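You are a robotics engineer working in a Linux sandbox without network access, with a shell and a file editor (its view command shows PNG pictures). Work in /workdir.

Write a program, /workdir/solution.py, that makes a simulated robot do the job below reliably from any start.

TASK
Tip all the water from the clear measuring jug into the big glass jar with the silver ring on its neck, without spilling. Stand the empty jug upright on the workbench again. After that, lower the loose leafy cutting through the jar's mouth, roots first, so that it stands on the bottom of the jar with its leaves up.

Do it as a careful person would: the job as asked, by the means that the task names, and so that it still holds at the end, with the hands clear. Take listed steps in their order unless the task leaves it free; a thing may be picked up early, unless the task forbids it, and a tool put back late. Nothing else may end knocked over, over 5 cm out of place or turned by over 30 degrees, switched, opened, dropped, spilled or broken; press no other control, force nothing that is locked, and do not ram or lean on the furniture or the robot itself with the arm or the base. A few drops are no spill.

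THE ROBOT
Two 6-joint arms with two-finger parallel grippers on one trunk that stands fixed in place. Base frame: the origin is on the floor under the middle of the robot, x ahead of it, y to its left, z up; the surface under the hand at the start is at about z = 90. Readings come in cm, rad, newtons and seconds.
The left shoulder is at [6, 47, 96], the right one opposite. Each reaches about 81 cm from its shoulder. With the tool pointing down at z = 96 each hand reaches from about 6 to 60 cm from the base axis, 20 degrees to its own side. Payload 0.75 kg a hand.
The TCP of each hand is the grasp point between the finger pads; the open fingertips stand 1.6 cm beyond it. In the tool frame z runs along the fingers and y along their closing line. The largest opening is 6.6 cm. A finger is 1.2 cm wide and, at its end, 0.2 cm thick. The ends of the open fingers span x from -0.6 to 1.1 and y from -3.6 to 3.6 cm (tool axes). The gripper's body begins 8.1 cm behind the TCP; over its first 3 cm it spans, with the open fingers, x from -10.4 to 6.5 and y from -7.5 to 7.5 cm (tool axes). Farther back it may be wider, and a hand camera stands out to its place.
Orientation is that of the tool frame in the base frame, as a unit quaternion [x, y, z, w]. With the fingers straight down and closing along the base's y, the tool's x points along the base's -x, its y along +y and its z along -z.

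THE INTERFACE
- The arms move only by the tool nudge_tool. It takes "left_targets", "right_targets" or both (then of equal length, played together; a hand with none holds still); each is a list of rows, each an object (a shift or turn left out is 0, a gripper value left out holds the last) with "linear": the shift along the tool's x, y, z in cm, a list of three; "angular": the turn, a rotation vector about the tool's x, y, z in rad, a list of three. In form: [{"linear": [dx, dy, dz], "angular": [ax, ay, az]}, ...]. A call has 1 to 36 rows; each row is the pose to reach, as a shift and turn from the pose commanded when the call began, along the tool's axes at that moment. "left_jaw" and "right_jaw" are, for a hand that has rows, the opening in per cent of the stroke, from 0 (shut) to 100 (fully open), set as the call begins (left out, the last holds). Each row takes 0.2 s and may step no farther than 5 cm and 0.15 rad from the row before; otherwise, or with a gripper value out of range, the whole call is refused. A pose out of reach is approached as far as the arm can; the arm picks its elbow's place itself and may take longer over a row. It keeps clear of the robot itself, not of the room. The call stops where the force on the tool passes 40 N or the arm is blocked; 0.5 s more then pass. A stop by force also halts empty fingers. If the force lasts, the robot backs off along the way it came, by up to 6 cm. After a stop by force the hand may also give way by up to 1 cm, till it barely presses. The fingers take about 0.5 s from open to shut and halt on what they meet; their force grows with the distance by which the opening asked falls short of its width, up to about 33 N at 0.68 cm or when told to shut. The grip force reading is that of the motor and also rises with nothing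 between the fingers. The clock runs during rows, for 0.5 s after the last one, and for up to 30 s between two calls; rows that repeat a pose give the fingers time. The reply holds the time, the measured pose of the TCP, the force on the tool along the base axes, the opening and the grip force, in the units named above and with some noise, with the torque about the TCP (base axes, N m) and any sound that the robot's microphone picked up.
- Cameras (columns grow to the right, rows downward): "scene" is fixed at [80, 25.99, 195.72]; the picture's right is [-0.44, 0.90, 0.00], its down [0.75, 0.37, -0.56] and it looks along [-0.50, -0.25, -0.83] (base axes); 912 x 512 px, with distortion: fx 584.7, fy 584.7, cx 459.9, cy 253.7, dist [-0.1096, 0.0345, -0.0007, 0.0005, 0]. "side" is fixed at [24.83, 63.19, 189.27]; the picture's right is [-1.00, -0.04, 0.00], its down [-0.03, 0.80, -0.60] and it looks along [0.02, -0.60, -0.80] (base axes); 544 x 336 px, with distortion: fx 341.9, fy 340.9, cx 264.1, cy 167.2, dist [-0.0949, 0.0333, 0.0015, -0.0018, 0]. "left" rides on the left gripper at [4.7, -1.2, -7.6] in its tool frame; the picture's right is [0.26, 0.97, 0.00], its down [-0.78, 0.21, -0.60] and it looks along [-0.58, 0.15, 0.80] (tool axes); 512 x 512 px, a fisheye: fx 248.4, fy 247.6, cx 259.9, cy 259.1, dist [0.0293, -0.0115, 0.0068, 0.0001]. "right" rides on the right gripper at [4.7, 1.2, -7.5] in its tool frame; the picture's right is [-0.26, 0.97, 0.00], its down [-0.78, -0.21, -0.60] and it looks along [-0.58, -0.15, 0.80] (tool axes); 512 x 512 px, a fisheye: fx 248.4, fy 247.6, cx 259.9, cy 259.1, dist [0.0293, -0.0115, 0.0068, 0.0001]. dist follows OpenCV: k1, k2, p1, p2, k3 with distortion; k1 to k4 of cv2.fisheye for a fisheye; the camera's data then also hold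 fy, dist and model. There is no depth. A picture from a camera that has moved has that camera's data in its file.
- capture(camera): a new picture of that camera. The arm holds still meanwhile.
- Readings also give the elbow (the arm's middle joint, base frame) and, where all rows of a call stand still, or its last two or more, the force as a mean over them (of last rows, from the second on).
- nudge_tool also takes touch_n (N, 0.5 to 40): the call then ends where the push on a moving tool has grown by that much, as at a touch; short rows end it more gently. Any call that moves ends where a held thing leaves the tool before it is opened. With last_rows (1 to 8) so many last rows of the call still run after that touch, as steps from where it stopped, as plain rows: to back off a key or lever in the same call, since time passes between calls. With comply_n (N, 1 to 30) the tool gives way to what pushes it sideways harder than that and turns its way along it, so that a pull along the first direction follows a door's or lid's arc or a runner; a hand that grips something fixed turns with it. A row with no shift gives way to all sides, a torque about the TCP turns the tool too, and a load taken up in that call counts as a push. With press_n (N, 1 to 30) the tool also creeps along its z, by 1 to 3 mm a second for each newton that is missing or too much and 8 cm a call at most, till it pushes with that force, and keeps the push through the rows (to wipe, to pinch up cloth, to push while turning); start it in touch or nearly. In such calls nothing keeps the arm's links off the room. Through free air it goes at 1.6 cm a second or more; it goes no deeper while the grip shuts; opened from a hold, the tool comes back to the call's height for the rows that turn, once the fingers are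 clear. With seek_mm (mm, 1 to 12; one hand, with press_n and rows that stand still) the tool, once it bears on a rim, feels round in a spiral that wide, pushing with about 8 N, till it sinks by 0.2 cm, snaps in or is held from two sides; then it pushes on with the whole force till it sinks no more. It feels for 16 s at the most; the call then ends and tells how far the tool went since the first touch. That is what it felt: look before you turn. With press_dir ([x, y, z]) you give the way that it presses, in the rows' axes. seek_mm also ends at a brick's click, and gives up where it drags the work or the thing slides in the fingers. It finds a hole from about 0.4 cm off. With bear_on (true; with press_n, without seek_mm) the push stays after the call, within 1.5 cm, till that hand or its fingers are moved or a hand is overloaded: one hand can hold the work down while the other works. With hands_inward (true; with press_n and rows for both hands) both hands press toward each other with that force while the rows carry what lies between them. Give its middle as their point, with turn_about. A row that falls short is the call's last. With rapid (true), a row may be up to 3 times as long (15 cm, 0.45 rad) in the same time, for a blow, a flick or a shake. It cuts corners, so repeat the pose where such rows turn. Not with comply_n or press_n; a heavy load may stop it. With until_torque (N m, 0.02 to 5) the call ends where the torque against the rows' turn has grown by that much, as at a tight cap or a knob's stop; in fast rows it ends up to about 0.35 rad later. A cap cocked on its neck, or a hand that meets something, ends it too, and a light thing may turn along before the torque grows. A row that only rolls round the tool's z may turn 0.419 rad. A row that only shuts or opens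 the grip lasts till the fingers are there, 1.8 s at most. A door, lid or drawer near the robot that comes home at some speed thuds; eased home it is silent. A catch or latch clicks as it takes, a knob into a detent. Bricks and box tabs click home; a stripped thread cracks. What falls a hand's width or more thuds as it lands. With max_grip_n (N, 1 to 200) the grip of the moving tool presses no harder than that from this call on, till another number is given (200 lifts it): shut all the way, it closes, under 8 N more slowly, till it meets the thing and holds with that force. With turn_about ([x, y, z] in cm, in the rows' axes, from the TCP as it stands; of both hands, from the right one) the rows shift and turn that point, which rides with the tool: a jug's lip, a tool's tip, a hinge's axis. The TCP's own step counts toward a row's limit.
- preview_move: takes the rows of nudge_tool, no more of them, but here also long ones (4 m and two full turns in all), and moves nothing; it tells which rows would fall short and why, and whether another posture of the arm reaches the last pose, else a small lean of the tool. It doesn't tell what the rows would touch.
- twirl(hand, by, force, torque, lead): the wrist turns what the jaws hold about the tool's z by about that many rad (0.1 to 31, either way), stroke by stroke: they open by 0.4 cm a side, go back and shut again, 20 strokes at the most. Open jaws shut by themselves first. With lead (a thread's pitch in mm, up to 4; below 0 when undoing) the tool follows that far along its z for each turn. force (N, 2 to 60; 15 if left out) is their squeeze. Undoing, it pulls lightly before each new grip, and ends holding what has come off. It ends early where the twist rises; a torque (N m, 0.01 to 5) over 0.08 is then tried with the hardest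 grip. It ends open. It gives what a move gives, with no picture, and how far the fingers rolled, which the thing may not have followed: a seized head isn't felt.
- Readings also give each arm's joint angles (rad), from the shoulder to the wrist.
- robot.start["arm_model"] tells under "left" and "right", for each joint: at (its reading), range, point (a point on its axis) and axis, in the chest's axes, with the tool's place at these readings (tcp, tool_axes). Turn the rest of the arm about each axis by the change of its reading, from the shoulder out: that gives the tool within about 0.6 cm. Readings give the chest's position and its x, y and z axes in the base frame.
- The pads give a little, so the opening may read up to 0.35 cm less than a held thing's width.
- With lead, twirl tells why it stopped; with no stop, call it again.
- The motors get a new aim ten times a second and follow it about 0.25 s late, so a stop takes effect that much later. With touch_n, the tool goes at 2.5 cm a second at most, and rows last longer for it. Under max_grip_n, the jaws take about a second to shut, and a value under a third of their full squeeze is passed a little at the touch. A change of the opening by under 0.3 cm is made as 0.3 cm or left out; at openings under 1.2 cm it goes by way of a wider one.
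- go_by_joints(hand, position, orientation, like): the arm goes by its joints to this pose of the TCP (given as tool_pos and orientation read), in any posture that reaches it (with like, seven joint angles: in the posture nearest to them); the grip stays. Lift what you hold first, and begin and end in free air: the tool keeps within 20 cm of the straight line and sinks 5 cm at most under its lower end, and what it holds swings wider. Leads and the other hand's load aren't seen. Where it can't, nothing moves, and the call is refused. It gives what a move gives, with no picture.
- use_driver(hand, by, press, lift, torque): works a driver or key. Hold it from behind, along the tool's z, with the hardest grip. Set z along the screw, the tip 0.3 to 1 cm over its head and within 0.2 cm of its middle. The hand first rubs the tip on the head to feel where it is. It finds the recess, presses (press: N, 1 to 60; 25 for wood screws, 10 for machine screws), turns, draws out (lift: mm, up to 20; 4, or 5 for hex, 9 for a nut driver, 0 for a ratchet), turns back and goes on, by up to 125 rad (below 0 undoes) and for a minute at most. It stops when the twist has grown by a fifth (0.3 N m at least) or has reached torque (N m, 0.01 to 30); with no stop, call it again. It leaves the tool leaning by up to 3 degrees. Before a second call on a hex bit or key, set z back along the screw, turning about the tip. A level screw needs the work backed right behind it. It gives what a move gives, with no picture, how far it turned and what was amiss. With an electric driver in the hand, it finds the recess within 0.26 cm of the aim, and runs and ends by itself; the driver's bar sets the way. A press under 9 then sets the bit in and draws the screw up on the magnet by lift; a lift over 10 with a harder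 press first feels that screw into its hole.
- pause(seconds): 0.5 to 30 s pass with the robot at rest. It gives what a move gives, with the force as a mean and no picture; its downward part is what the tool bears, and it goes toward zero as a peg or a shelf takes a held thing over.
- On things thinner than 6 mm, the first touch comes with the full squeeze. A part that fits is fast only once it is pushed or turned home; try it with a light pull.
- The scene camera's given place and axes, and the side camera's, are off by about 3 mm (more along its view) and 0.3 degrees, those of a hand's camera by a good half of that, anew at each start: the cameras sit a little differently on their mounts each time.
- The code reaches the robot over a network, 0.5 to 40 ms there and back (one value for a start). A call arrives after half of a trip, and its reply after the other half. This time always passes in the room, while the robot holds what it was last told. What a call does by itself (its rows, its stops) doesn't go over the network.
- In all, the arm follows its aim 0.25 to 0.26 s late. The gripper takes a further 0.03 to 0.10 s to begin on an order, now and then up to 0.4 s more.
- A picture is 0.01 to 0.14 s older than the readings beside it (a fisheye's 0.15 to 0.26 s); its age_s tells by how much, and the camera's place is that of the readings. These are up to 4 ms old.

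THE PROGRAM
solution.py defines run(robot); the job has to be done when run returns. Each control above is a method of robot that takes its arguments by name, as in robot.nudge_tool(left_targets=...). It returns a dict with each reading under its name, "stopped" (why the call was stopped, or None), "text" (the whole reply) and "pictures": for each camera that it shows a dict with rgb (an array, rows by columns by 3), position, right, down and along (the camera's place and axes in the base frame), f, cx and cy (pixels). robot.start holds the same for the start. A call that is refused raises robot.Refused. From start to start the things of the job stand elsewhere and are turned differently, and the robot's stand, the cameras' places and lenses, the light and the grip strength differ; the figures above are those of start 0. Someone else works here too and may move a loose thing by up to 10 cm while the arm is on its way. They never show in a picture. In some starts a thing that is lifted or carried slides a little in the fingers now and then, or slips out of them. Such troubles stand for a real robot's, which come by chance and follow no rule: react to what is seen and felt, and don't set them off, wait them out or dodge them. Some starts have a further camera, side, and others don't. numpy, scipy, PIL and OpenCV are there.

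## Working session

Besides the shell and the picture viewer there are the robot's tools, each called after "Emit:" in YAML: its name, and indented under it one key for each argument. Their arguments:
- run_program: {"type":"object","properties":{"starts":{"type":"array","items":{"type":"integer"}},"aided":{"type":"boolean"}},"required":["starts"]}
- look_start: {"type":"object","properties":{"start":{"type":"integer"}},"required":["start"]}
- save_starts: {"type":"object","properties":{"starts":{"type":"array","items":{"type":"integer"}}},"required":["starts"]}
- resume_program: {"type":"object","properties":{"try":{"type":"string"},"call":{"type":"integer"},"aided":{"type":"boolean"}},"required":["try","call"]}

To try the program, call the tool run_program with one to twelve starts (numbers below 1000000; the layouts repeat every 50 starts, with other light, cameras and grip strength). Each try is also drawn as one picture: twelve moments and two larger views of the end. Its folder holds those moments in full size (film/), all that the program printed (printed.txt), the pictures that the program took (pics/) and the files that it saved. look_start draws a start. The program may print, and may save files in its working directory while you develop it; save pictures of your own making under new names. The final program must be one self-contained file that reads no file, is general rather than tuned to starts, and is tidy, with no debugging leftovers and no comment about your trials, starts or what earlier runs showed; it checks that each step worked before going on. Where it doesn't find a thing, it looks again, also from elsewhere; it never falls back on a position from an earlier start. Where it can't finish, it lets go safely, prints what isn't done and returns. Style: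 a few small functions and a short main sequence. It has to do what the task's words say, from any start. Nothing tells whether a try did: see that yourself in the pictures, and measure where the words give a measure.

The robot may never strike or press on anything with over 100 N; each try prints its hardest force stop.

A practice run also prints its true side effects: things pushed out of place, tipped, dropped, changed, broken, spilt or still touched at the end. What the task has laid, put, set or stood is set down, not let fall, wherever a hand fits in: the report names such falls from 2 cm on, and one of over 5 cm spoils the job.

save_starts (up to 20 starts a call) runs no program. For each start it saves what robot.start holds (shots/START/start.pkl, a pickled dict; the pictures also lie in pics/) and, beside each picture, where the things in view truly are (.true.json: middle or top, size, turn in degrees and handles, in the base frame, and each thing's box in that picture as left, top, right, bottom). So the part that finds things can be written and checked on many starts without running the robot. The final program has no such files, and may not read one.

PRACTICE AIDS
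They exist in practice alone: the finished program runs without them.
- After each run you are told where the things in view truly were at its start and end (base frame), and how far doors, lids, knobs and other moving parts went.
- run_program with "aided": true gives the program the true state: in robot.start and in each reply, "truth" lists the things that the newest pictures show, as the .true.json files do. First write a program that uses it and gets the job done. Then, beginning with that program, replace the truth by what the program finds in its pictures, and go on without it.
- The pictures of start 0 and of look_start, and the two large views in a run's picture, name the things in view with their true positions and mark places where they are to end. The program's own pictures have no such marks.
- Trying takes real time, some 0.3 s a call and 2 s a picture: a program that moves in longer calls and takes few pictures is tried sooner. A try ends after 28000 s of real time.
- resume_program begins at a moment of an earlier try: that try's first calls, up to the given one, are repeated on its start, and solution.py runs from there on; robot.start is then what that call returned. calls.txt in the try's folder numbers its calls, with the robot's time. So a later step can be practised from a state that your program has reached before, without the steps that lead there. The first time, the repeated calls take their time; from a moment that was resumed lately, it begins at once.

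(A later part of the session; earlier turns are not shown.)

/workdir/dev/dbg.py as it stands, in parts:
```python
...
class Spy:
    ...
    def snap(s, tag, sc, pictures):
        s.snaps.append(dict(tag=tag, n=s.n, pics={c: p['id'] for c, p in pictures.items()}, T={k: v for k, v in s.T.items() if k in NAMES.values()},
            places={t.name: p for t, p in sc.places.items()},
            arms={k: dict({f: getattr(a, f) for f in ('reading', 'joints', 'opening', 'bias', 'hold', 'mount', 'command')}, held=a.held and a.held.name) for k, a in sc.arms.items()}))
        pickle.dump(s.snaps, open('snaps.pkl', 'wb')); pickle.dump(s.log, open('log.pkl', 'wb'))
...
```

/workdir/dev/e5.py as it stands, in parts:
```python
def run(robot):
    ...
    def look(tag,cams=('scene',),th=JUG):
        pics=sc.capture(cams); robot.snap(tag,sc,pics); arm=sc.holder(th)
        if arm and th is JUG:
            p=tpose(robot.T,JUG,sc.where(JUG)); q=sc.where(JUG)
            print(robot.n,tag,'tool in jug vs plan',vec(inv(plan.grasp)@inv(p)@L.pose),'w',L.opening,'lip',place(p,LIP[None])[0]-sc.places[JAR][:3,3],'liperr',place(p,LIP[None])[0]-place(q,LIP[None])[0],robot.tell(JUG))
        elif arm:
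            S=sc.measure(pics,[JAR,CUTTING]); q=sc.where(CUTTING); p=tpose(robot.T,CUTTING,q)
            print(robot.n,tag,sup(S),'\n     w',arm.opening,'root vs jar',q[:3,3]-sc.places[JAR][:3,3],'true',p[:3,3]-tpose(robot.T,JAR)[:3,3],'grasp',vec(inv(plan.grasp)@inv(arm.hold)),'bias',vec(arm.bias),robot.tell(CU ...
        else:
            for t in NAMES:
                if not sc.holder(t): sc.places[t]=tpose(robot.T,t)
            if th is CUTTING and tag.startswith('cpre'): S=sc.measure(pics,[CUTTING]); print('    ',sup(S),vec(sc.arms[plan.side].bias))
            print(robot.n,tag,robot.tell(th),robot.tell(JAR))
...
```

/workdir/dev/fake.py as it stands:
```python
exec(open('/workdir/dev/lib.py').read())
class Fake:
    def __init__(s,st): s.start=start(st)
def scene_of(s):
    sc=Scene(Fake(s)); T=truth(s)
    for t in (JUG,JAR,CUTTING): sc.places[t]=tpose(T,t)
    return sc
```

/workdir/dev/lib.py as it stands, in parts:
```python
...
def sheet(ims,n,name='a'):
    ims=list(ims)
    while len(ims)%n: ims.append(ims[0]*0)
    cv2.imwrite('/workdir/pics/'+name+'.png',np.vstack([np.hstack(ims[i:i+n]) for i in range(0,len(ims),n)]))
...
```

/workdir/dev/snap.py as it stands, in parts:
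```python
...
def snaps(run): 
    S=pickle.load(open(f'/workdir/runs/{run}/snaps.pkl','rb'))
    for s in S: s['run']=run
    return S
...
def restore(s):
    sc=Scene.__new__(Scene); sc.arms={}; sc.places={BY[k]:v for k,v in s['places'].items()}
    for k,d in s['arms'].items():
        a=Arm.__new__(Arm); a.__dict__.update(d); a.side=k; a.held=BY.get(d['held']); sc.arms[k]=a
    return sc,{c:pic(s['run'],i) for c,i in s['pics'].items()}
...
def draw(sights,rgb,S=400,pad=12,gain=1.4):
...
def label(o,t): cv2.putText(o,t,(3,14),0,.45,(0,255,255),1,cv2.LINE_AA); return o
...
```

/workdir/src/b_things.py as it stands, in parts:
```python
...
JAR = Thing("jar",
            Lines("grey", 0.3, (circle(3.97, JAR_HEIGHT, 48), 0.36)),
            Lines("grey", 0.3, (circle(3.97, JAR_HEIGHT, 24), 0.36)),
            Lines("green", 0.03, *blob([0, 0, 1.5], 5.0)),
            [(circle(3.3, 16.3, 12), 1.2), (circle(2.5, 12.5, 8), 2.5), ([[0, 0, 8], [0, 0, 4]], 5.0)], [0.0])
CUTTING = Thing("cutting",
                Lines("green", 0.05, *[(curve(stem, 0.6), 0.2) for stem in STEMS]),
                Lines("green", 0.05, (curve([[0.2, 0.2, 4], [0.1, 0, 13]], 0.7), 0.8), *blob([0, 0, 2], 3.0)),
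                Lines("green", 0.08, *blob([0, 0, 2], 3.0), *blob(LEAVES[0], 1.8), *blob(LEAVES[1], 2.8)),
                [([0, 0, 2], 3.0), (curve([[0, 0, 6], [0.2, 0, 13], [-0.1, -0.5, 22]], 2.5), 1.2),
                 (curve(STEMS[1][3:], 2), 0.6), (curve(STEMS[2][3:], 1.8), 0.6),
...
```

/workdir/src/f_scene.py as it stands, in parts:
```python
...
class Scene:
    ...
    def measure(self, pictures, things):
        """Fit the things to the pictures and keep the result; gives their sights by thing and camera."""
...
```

```bash
cd /workdir
for r in 3 12; do grep -v "^   call [12] " runs/009_start$r/printed.txt | cut -c1-190 | sed -n '1,27p' | sed 's/tool in jug vs plan//'; done; grep -A1 -E "cshut|cup" runs/009_start3/printed.txt | cut -c1-250
```

```text
plan 0.8469833083741644 slant 54.99999999999999
14 pre ([30.6, 19.7, 97.2], -82.0, 0, 90.0) ([40.7, -2.7, 98.7], -111.0, 0, 90.0)
17 pre2 ([30.6, 19.7, 97.2], -82.0, 0, 90.0) ([40.7, -2.7, 98.7], -111.0, 0, 90.0)
 miss [-0.03  0.    0.26  0.13 -0.19  0.17]
19 at ([30.6, 19.7, 97.2], -82.0, 0, 90.0) ([40.7, -2.7, 98.7], -111.0, 0, 90.0)
22 shut  [ 0.03  0.31  0.35  0.3  -0.59 -0.62] w 0.88 lip [-11.17  30.5   14.6 ] liperr [ 0.12 -0.37  0.15] ([30.7, 19.4, 97.3], -82.0, 0, 90.0)
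26 up  [ 0.03  0.18  0.28 -1.7  -0.67  0.49] w 0.88 lip [-10.95  30.83  18.52] liperr [ 0.33  0.3  -0.47] ([30.7, 19.7, 101.2], -83.0, 1, 93.9)
31 near  [-1.02 -0.29  0.11 -1.58 -0.59 -0.69] w 0.88 lip [-8.27 -2.33 19.82] liperr [ 0.41  0.05 -1.23] ([23.1, -7.8, 104.3], -164.0, 11, 95.3)
36 tilt40  [-1.49 -0.28  0.02 -1.43 -0.61 -0.95] w 0.88 lip [-2.15 -1.15 19.37] liperr [-0.51 -0.05 -1.53] ([27.8, -7.0, 109.3], -165.0, 40, 98.0)
44 tilt54  [-1.55 -0.32 -0.06 -0.15 -0.65 -5.47] w 0.88 lip [-0.8  -0.75 19.48] liperr [ 0.04 -0.37 -0.4 ] ([29.2, -6.3, 111.2], -168.0, 49, 99.9)
50 tilt78  [-1.66 -0.66 -0.1  -1.27 -0.59 -5.1 ] w 0.88 lip [-1.13 -0.61 18.  ] liperr [-0.3  -0.68 -0.82] ([30.7, -5.8, 114.4], -174.0, 75, 104.0)
53 tilt102  [-1.42 -0.99 -0.27  1.21 -0.59 -3.36] w 0.84 lip [-1.21 -0.22 17.41] liperr [-0.74 -0.16 -0.9 ] ([34.0, -4.8, 117.0], 22.0, 99, 107.1)
58 above  [-0.08  0.06  0.73 -2.6  -2.38  0.98] w 0.82 lip [-11.63  31.85  20.25] liperr [ 0.16  0.46 -0.6 ] ([29.8, 20.2, 103.6], -84.0, 6, 95.4)
62 low  [-0.17  0.27  0.82 -2.95  1.2   0.81] w 0.82 lip [-11.41  30.97  14.79] liperr [-0.14  0.22 -0.61] ([30.5, 19.5, 98.0], -84.0, 5, 90.0)
64 down  [-0.2   0.37  0.64  0.49 -0.47 -2.16] w 0.8 lip [-11.06  30.6   15.11] liperr [-0.14 -0.28  0.5 ] ([30.6, 19.7, 97.5], -84.0, 3, 89.7)
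68 left ([30.6, 19.9, 97.2], -73.0, 0, 90.0) ([40.7, -2.7, 98.7], -111.0, 0, 90.0)
76 between ([33.5, -18.7, 103.9], -19.0, 0, 90.0) ([40.7, -2.7, 98.7], -111.0, 0, 90.0)
plan right 0.25100927232132775 [-0.1  -0.55 21.  ]
     cutting/scene:0.84*1.0 cutting/side:0.55*1.0 cutting/right:0.99*0.9 [ 0.16 -0.16  0.18  0.5   1.    1.51]
83 cpre ([33.5, -18.7, 103.9], -19.0, 0, 90.0) ([40.7, -2.7, 98.7], -111.0, 0, 90.0)
     cutting/right:1.00*0.7 cutting/scene:0.73*0.6 [ 0.18 -0.15  0.33  0.74  0.59  1.63]
89 cpre2 ([33.5, -18.7, 103.9], -19.0, 0, 90.0) ([40.7, -2.7, 98.7], -111.0, 0, 90.0)
 miss [-0.13  0.05  0.35 -0.01  0.23  0.41]
92 cat ([33.5, -18.7, 103.9], -19.0, 0, 90.0) ([40.7, -2.7, 98.7], -111.0, 0, 90.0)
95 cshut jar/scene:1.00*1.0 jar/right:0.66*1.0 cutting/scene:0.80*0.4 cutting/right:0.98*0.5 
     w 0.0 root vs jar [ -5.12 -16.1   -0.04] true [ -4.55 -15.65   0.26] grasp [-0.07  0.09  0.49 -1.2   1.99 -7.17] bias [ 0.76  0.13  0.11 -1.53 -2.76  0.99] ([32.7, -18.4, 104.6], -26.0,
100 cup jar/scene:1.00*1.0 jar/side:1.00*1.0 jar/left:1.00*1.0 jar/right:0.82*1.0 cutting/scene:0.84*0.9 cutting/side:0.53*1.0 cutting/left:0.89*1.0 cutting/right:0.94*0.3 
plan 0.794533602503334 slant 85.00000000000001
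11 pre ([42.5, 22.6, 97.2], 180.0, 0, 90.0) ([44.3, -1.6, 98.7], 67.0, 0, 90.0)
14 pre2 ([42.5, 22.6, 97.2], 180.0, 0, 90.0) ([44.3, -1.6, 98.7], 67.0, 0, 90.0)
 miss [ 0.21 -0.1   0.38 -0.26 -0.13 -0.53]
16 at ([42.5, 22.6, 97.2], 180.0, 0, 90.0) ([44.3, -1.6, 98.7], 67.0, 0, 90.0)
19 shut  [ 0.22  0.69  0.42 -0.15 -0.13 -0.34] w 0.86 lip [ 6.02 24.2  14.56] liperr [-0.73 -0.    0.11] ([41.8, 22.6, 97.3], -180.0, 0, 90.0)
23 up  [ 0.28  0.45  0.4   0.95 -0.31  0.65] w 0.86 lip [ 7.28 24.38 18.08] liperr [ 0.28  0.29 -0.09] ([42.6, 22.7, 101.4], -179.0, 4, 93.5)
28 near  [-0.09  0.53  0.5   0.36 -0.1   0.27] w 0.86 lip [-8.79  0.67 21.25] liperr [ 0.12  0.26 -0.37] ([26.0, -1.0, 105.3], -179.0, 8, 96.8)
33 tilt40  [ 0.6  -0.28  0.22  1.97 -0.14  0.91] w 0.88 lip [-1.3   0.04 20.28] liperr [ 0.9   0.42 -0.54] ([31.8, -1.9, 110.4], -177.0, 41, 99.1)
42 tilt54  [ 0.8  -0.3   0.27  3.85 -0.14 -3.41] w 0.92 lip [ 0.92  0.86 20.48] liperr [1.68 0.88 0.54] ([34.2, -1.3, 112.3], -174.0, 50, 101.0)
48 tilt78  [ 1.15 -0.4   0.2   1.64 -0.13 -1.01] w 0.86 lip [ 0.13  0.41 17.81] liperr [ 1.41  0.23 -0.74] ([35.7, -1.6, 114.8], -166.0, 79, 104.8)
50 tilt102  [ 1.22 -0.27  0.12  0.07 -0.11 -0.51] w 0.85 lip [ 0.44 -0.01 16.77] liperr [ 0.92 -0.29 -1.14] ([39.5, -1.9, 116.7], -9.0, 102, 106.3)
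55 above  [ 0.35  0.41  0.46  2.42 -0.11  0.02] w 0.85 lip [ 6.54 25.4  21.  ] liperr [0.24 0.76 0.2 ] ([42.2, 23.3, 103.9], -177.0, 1, 96.4)
59 low  [ 0.21  0.65  0.47  1.72 -0.38  0.79] w 0.85 lip [ 6.94 24.78 15.23] liperr [ 0.08  0.58 -0.16] ([42.6, 22.9, 98.1], -178.0, 1, 90.7)
61 down  [ 0.19  0.76  0.49  1.55 -0.16  0.03] w 0.85 lip [ 6.54 24.8  14.68] liperr [-0.09  0.54  0.03] ([42.4, 22.9, 97.3], -178.0, 1, 89.9)
65 left ([42.5, 22.9, 97.2], -178.0, 0, 90.0) ([44.4, -1.5, 98.7], 65.0, 0, 90.0)
73 between ([35.8, -22.3, 103.9], -53.0, 0, 90.0) ([44.4, -1.5, 98.7], 65.0, 0, 90.0)
plan right 0.2694632291030048 [-0.1  -0.55 21.  ]
     cutting/scene:0.91*1.0 cutting/side:0.77*1.0 cutting/right:0.99*0.8 [ 0.02 -0.34 -0.5   2.01 -0.14 -1.35]
80 cpre ([35.8, -22.3, 103.9], -53.0, 0, 90.0) ([44.4, -1.5, 98.7], 65.0, 0, 90.0)
     cutting/right:1.00*0.7 cutting/scene:0.91*1.0 [-0.04 -0.26 -0.43  1.95 -0.37 -1.38]
86 cpre2 ([35.8, -22.3, 103.9], -53.0, 0, 90.0) ([44.4, -1.5, 98.7], 65.0, 0, 90.0)
 miss [ 0.16 -0.06  0.25 -0.15 -0.2   0.25]
88 cat ([35.8, -22.3, 103.9], -53.0, 0, 90.0) ([44.4, -1.5, 98.7], 65.0, 0, 90.0)
91 cshut jar/scene:1.00*1.0 jar/right:0.58*1.0 cutting/scene:0.93*1.0 cutting/right:0.97*0.5 
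     w 0.0 root vs jar [ -6.1 -23.    0.1] true [ -5.76 -22.95   0.23] grasp [ 0.2  -0.2   0.57 -1.36 -1.34 -5.37] bias [ 0.14 -0.14 -0.22 -0.49 -1.05 -1.67] ([35.4, -22.0, 104.4], -55.0, 4,
96 cup jar/scene:1.00*1.0 jar/side:1.00*1.0 jar/left:0.52*1.0 jar/right:0.48*1.0 cutting/scene:0.90*0.9 cutting/side:0.75*1.0 cutting/left:0.90*1.0 cutting/right:0.98*0.5 
95 cshut jar/scene:1.00*1.0 jar/right:0.66*1.0 cutting/scene:0.80*0.4 cutting/right:0.98*0.5 
     w 0.0 root vs jar [ -5.12 -16.1   -0.04] true [ -4.55 -15.65   0.26] grasp [-0.07  0.09  0.49 -1.2   1.99 -7.17] bias [ 0.76  0.13  0.11 -1.53 -2.76  0.99] ([32.7, -18.4, 104.6], -26.0, 6, 89.9)
100 cup jar/scene:1.00*1.0 jar/side:1.00*1.0 jar/left:1.00*1.0 jar/right:0.82*1.0 cutting/scene:0.84*0.9 cutting/side:0.53*1.0 cutting/left:0.89*1.0 cutting/right:0.94*0.3 
     w 0.0 root vs jar [ -1.99 -15.93   6.99] true [ -1.93 -15.69   6.98] grasp [-0.25  0.11  0.87  0.09  4.13 -7.41] bias [-0.04 -0.05  0.21  1.44  0.98  2.68] ([33.9, -18.4, 110.9], -21.0, 1, 96.9)
```

```bash
cd /workdir; cat > dev/v4.py <<'E'
exec(open('/workdir/dev/snap.py').read())
ims=[]
for run in ('009_start3','009_start12'):
    for s in snaps(run):
        if s['tag'] not in ('cpre','cover','cdown'): continue
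        sc,P=restore(s); t=time.time(); S=sc.measure(P,[JAR,CUTTING] if s['tag']!='cpre' else [CUTTING])
        for c in P:
            if c=='side' or (c=='scene' and s['tag']=='cpre'): continue
            if s['tag']=='cdown' and c=='right': continue
            X=[x for (th,cc),x in S.items() if cc==c]
            ims.append(label(draw(X,P[c]['rgb']),f"{s['tag']} {c} "+' '.join(f'{x.support:.2f}' for x in X)))
sheet(ims,4)
E
python3 dev/v4.py
```

```text
(no output)
```

View /workdir/pics/a.png

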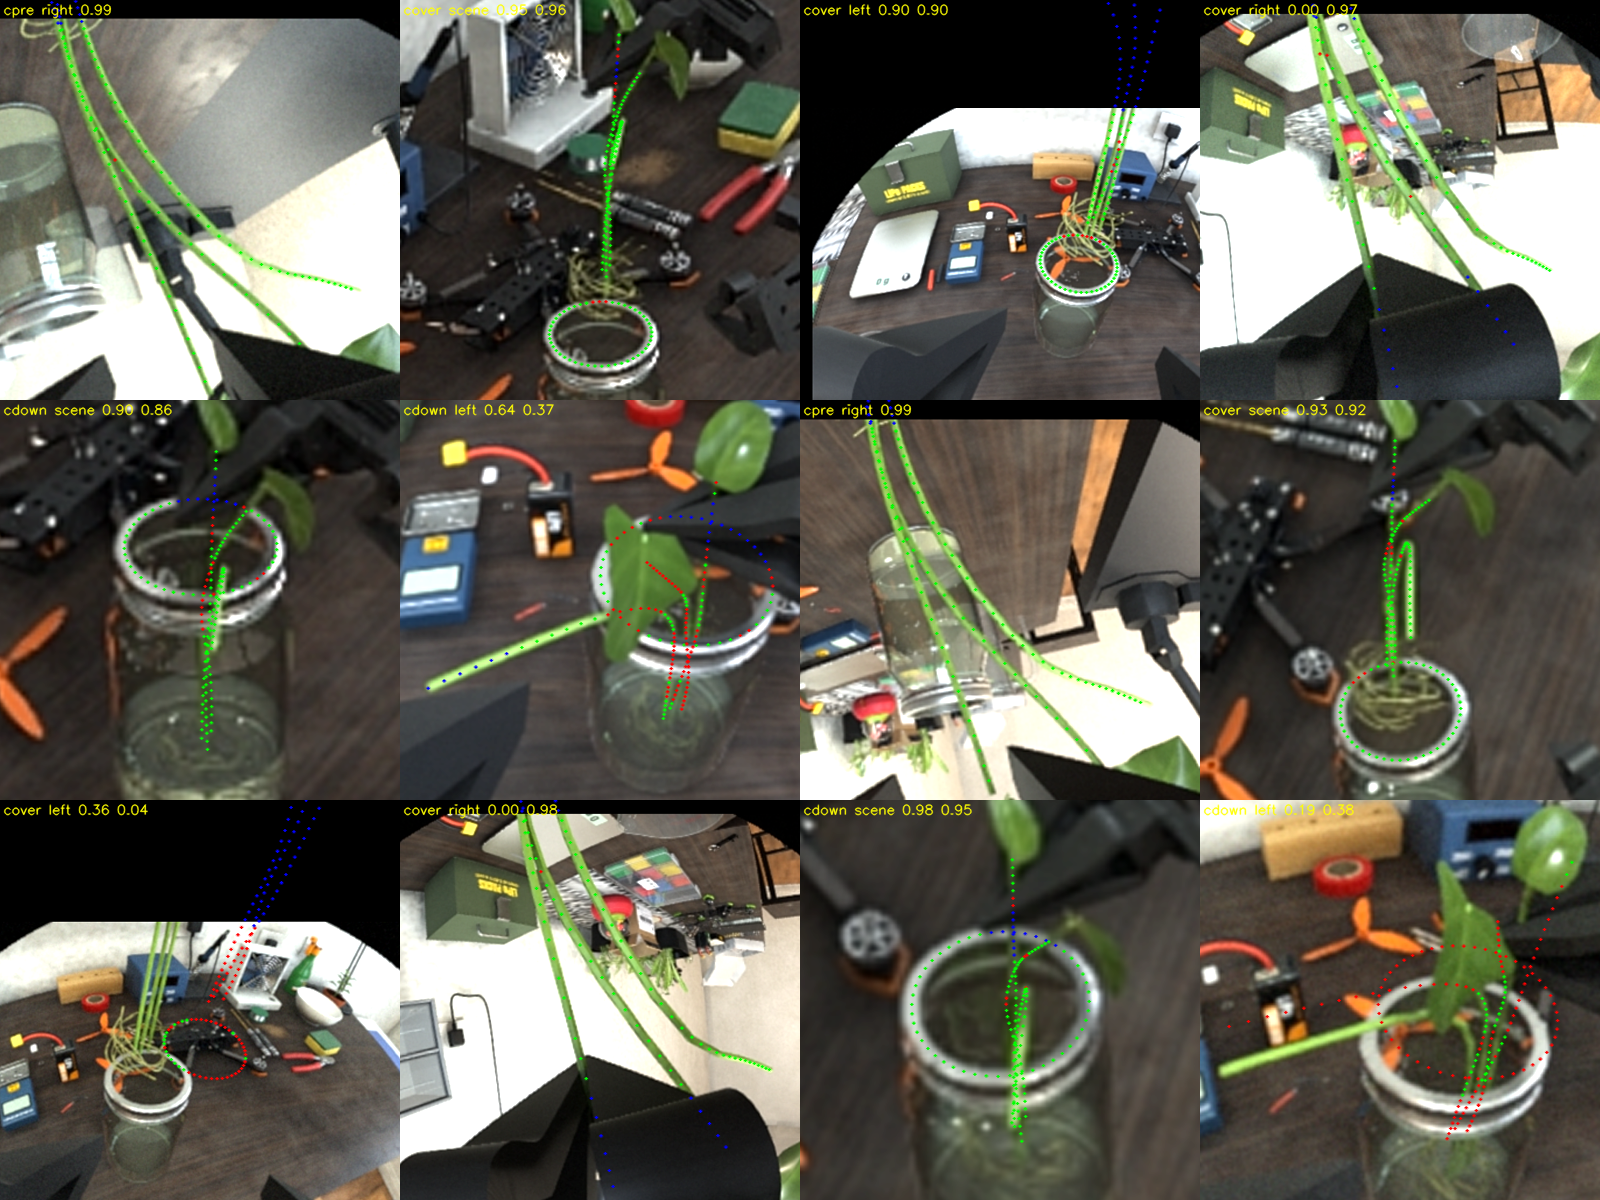

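```bash
cd /workdir; ls; wc -l src/*.py dev/*.py; cat src/a_geometry.py src/b_things.py
```

```text
crop.py
dev
pics
runs
shots
solution.py
src
start0
tab.py
   84 src/a_geometry.py
  102 src/b_things.py
  188 src/c_vision.py
   77 src/d_kinematics.py
   85 src/e_arm.py
   65 src/f_scene.py
  168 src/g_pourplan.py
   76 dev/base.py
   25 dev/data.py
   44 dev/dbg.py
   17 dev/e1.py
   16 dev/e2.py
   29 dev/e3.py
   38 dev/e4.py
   59 dev/e5.py
   15 dev/e6.py
    7 dev/fake.py
   60 dev/fitcut.py
   47 dev/fitjug.py
   25 dev/lib.py
   22 dev/p1.py
   35 dev/p2.py
    7 dev/p3.py
    9 dev/p4.py
   15 dev/p5.py
   27 dev/snap.py
    6 dev/t1.py
    8 dev/t2.py
   11 dev/t3.py
   25 dev/t4.py
   26 dev/t5.py
   15 dev/t6.py
   17 dev/t7.py
   12 dev/t8.py
   15 dev/t9.py
   10 dev/v1.py
   22 dev/v2.py
    9 dev/v3.py
   12 dev/v4.py
 1530 total
"""Pour the jug into the jar, stand the jug down again, then stand the cutting in the jar.

Things are found by fitting line models to the pictures. Grasps and paths are chosen with a
model of the arm. Units are cm and rad; a pose is a 4 x 4 matrix in the base frame.
"""
from collections import namedtuple
from itertools import product

import cv2
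import numpy as np
from numpy.linalg import inv, norm
from scipy import ndimage
from scipy.interpolate import CubicSpline
from scipy.optimize import least_squares
from scipy.spatial.transform import Rotation

DEG = np.pi / 180
BENCH = 90.0


class Trouble(Exception):
    """A step could not be done."""


# ---------------------------------------------------------------- poses

def shift(x=0.0, y=0.0, z=0.0):
    offset = np.stack(np.broadcast_arrays(x, y, z), -1)
    pose = np.tile(np.eye(4), offset.shape[:-1] + (1, 1))
    pose[..., :3, 3] = offset
    return pose


def turn(axis, angle):
    i, j = {"x": (1, 2), "y": (2, 0), "z": (0, 1)}[axis]
    pose = np.tile(np.eye(4), np.shape(angle) + (1, 1))
    pose[..., i, i] = pose[..., j, j] = np.cos(angle)
    pose[..., j, i] = np.sin(angle)
    pose[..., i, j] = -np.sin(angle)
    return pose


def from_vector(vector):
    """The pose for a shift and a rotation vector."""
    vector = np.asarray(vector, float)
    pose = shift(*vector[..., :3].T)
    pose[..., :3, :3] = Rotation.from_rotvec(vector[..., 3:]).as_matrix()
    return pose


def to_vector(pose):
    return np.concatenate([pose[..., :3, 3], Rotation.from_matrix(pose[..., :3, :3]).as_rotvec()], -1)


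def place(pose, points):
    """Points (n x 3) moved by one pose or by each of several."""
    return points @ np.swapaxes(pose[..., :3, :3], -1, -2) + pose[..., None, :3, 3]


def wrap(angle):
    return (angle + np.pi) % (2 * np.pi) - np.pi


def heading(pose):
    return np.arctan2(pose[1, 0], pose[0, 0])


def lean(pose):
    return np.arccos(np.clip(pose[2, 2], -1, 1))


def standing(x, y, yaw=0.0):
    return shift(x, y, BENCH) @ turn("z", yaw)


def line(start, end, count):
    """Poses evenly spaced from start to end."""
    return start @ from_vector(np.linspace(0, 1, count)[:, None] * to_vector(inv(start) @ end))


def grid(*axes):
    return [a.ravel() for a in np.meshgrid(*axes, indexing="ij")]


# ---------------------------------------------------------------- the things

def curve(knots, spacing):
    knots = np.array(knots, float)
    run = np.r_[0, np.cumsum(norm(np.diff(knots, axis=0), axis=1))]
    return CubicSpline(run, knots, bc_type="natural")(np.linspace(0, run[-1], int(run[-1] / spacing) + 1))


def circle(radius, z, count, span=np.pi):
    angle = np.linspace(-span, span, count, endpoint=False) + span / count
    radius = radius(abs(angle)) if callable(radius) else radius
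    return np.c_[radius * np.cos(angle), radius * np.sin(angle), np.full(count, z)]


def blob(centre, radius):
    """A round patch, as three short wide lines that cross."""
    return [(centre + np.outer([-0.15, 0.15], radius * axis), radius) for axis in np.eye(3)]


class Lines:
    """Lines that stand out in one channel by about `contrast`.

    A band is given as (points, half width), the edge of a clear wall as (points, the way into the wall).
    """

    def __init__(self, channel, contrast, *lines):
        self.channel, self.contrast = channel, contrast
        self.points = np.vstack([points for points, _ in lines])
        steps = np.vstack([np.gradient(points, axis=0) for points, _ in lines])
        self.ahead = self.points + 0.2 * steps / norm(steps, axis=1)[:, None]
        self.radius = np.concatenate([np.full(len(points), 0 if np.ndim(size) else size) for points, size in lines])
        self.inside = np.vstack([points + (way if np.ndim(way) else 0) for points, way in lines])


class Thing:
    """`lines` give its pose, `core` its place at any yaw, `patches` confirm it, `balls` are its bulk.

    `outline` gives finer lines for an eye at a known place in the thing's frame.
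    """

    def __init__(self, name, lines, core, patches, balls, yaws, outline=None):
        self.name, self.lines, self.core, self.patches, self.yaws = name, lines, core, patches, yaws
        self.outline = outline or (lambda eye: lines)
        self.balls = np.vstack([np.c_[np.atleast_2d(p), np.full(len(np.atleast_2d(p)), r)] for p, r in balls])


def wall_radius(z):
    return 4.85 + 0.075 * z


def jug_outline(eye):
    """The rim, the two sides, the near half of the foot and the handle."""
    facing = np.arctan2(eye[1], eye[0])
    spread = np.arccos(np.clip(wall_radius(eye[2]) / np.hypot(*eye[:2]), -0.9, 0.9))
    heights = np.linspace(1, 11.5, 22)
    side = np.c_[wall_radius(heights), 0 * heights, heights]
    sides = [(place(pose, side), -pose[:3, 0]) for pose in turn("z", facing + np.array([-spread, spread]))]
    foot = place(turn("z", facing + np.pi * (eye[2] < 0)), circle(4.7, 0.1, 30, spread if eye[2] > 0 else np.pi - spread))
    across = np.arctan2(eye[1], eye[0] - BAR[0, 0])
    return Lines("grey", 0.06, (circle(rim_radius, JUG_HEIGHT, 70), [0, 0, -1]), *sides, (foot, [0, 0, 1]),
                 (HANDLE, 1.0), (BAR, np.hypot(1.05 * np.cos(across), 0.5 * np.sin(across))))


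def rim_radius(angle):
    """The jug's rim, by the angle from its handle; the spout lies opposite."""
    return np.interp(angle / DEG, [120, 135, 147, 155, 162, 168, 174, 180],
                     [5.86, 5.9, 6.01, 6.25, 6.57, 6.9, 7.05, 7.08])


JUG_HEIGHT, JAR_HEIGHT, JAR_FLOOR = 14.45, 17.4, 0.4
LIP = np.array([-7.05, 0.0, JUG_HEIGHT])
HANDLE = curve([[6.6, 0, 13.5], [7.6, 0, 13.45], [8.7, 0, 13.2]], 0.3)
BAR = curve([[9.6, 0, 11], [9.5, 0, 7.5], [9.3, 0, 4]], 0.3)
STEMS = [
    [[0.19, 0.52, 2.5], [0.64, 0.39, 7], [0.8, 0.02, 12], [0.37, -0.25, 17], [-0.08, -0.56, 21], [-0.31, -0.73, 23.5]],
    [[0.87, 0.12, 2.5], [0.87, 0.14, 7.3], [0.31, 0.38, 11.9], [-0.68, -0.54, 16.35], [-2.07, -1.42, 19.15],
     [-4.13, -3.1, 23.1]],
    [[-0.59, 0, 2.5], [-0.52, 0.03, 7], [-0.8, -0.39, 12], [-1.76, -1.13, 16], [-3.08, -1.64, 18.2],
     [-4.5, -2, 19.26], [-8, -2.5, 20.2], [-12.2, -3.14, 21.2]]]
LEAVES = np.array([[0.1, -0.7, 25.3], [-5.8, -5.3, 25.3]])
ALL_YAWS = np.arange(0, 360, 6) * DEG

JUG = Thing("jug",
            Lines("grey", 0.06, (circle(rim_radius, JUG_HEIGHT, 90), 0.1), (HANDLE, 1.0)),
            Lines("grey", 0.06, (circle(5.9, JUG_HEIGHT, 36), 0.1)),
            Lines("grey", 0.1, (HANDLE, 1.0), *blob([0, 0, 1.5], 5.0)),
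            [(circle(3.8, 12.6, 10), 2.3), (circle(3.2, 7.5, 8), 2.4), (circle(2.8, 2.0, 8), 2.2),
             ([-6, 0, 13.6], 1.2), (curve([[8, 0, 13], [9.5, 0, 11], [9.4, 0, 4]], 2.2), 1.3)], ALL_YAWS, jug_outline)
JAR = Thing("jar",
            Lines("grey", 0.3, (circle(3.97, JAR_HEIGHT, 48), 0.36)),
            Lines("grey", 0.3, (circle(3.97, JAR_HEIGHT, 24), 0.36)),
            Lines("green", 0.03, *blob([0, 0, 1.5], 5.0)),
            [(circle(3.3, 16.3, 12), 1.2), (circle(2.5, 12.5, 8), 2.5), ([[0, 0, 8], [0, 0, 4]], 5.0)], [0.0])
CUTTING = Thing("cutting",
                Lines("green", 0.05, *[(curve(stem, 0.6), 0.2) for stem in STEMS]),
                Lines("green", 0.05, (curve([[0.2, 0.2, 4], [0.1, 0, 13]], 0.7), 0.8), *blob([0, 0, 2], 3.0)),
                Lines("green", 0.08, *blob([0, 0, 2], 3.0), *blob(LEAVES[0], 1.8), *blob(LEAVES[1], 2.8)),
                [([0, 0, 2], 3.0), (curve([[0, 0, 6], [0.2, 0, 13], [-0.1, -0.5, 22]], 2.5), 1.2),
                 (curve(STEMS[1][3:], 2), 0.6), (curve(STEMS[2][3:], 1.8), 0.6),
                 (LEAVES[0], 2.0), (LEAVES[1], 2.9)], ALL_YAWS)
```

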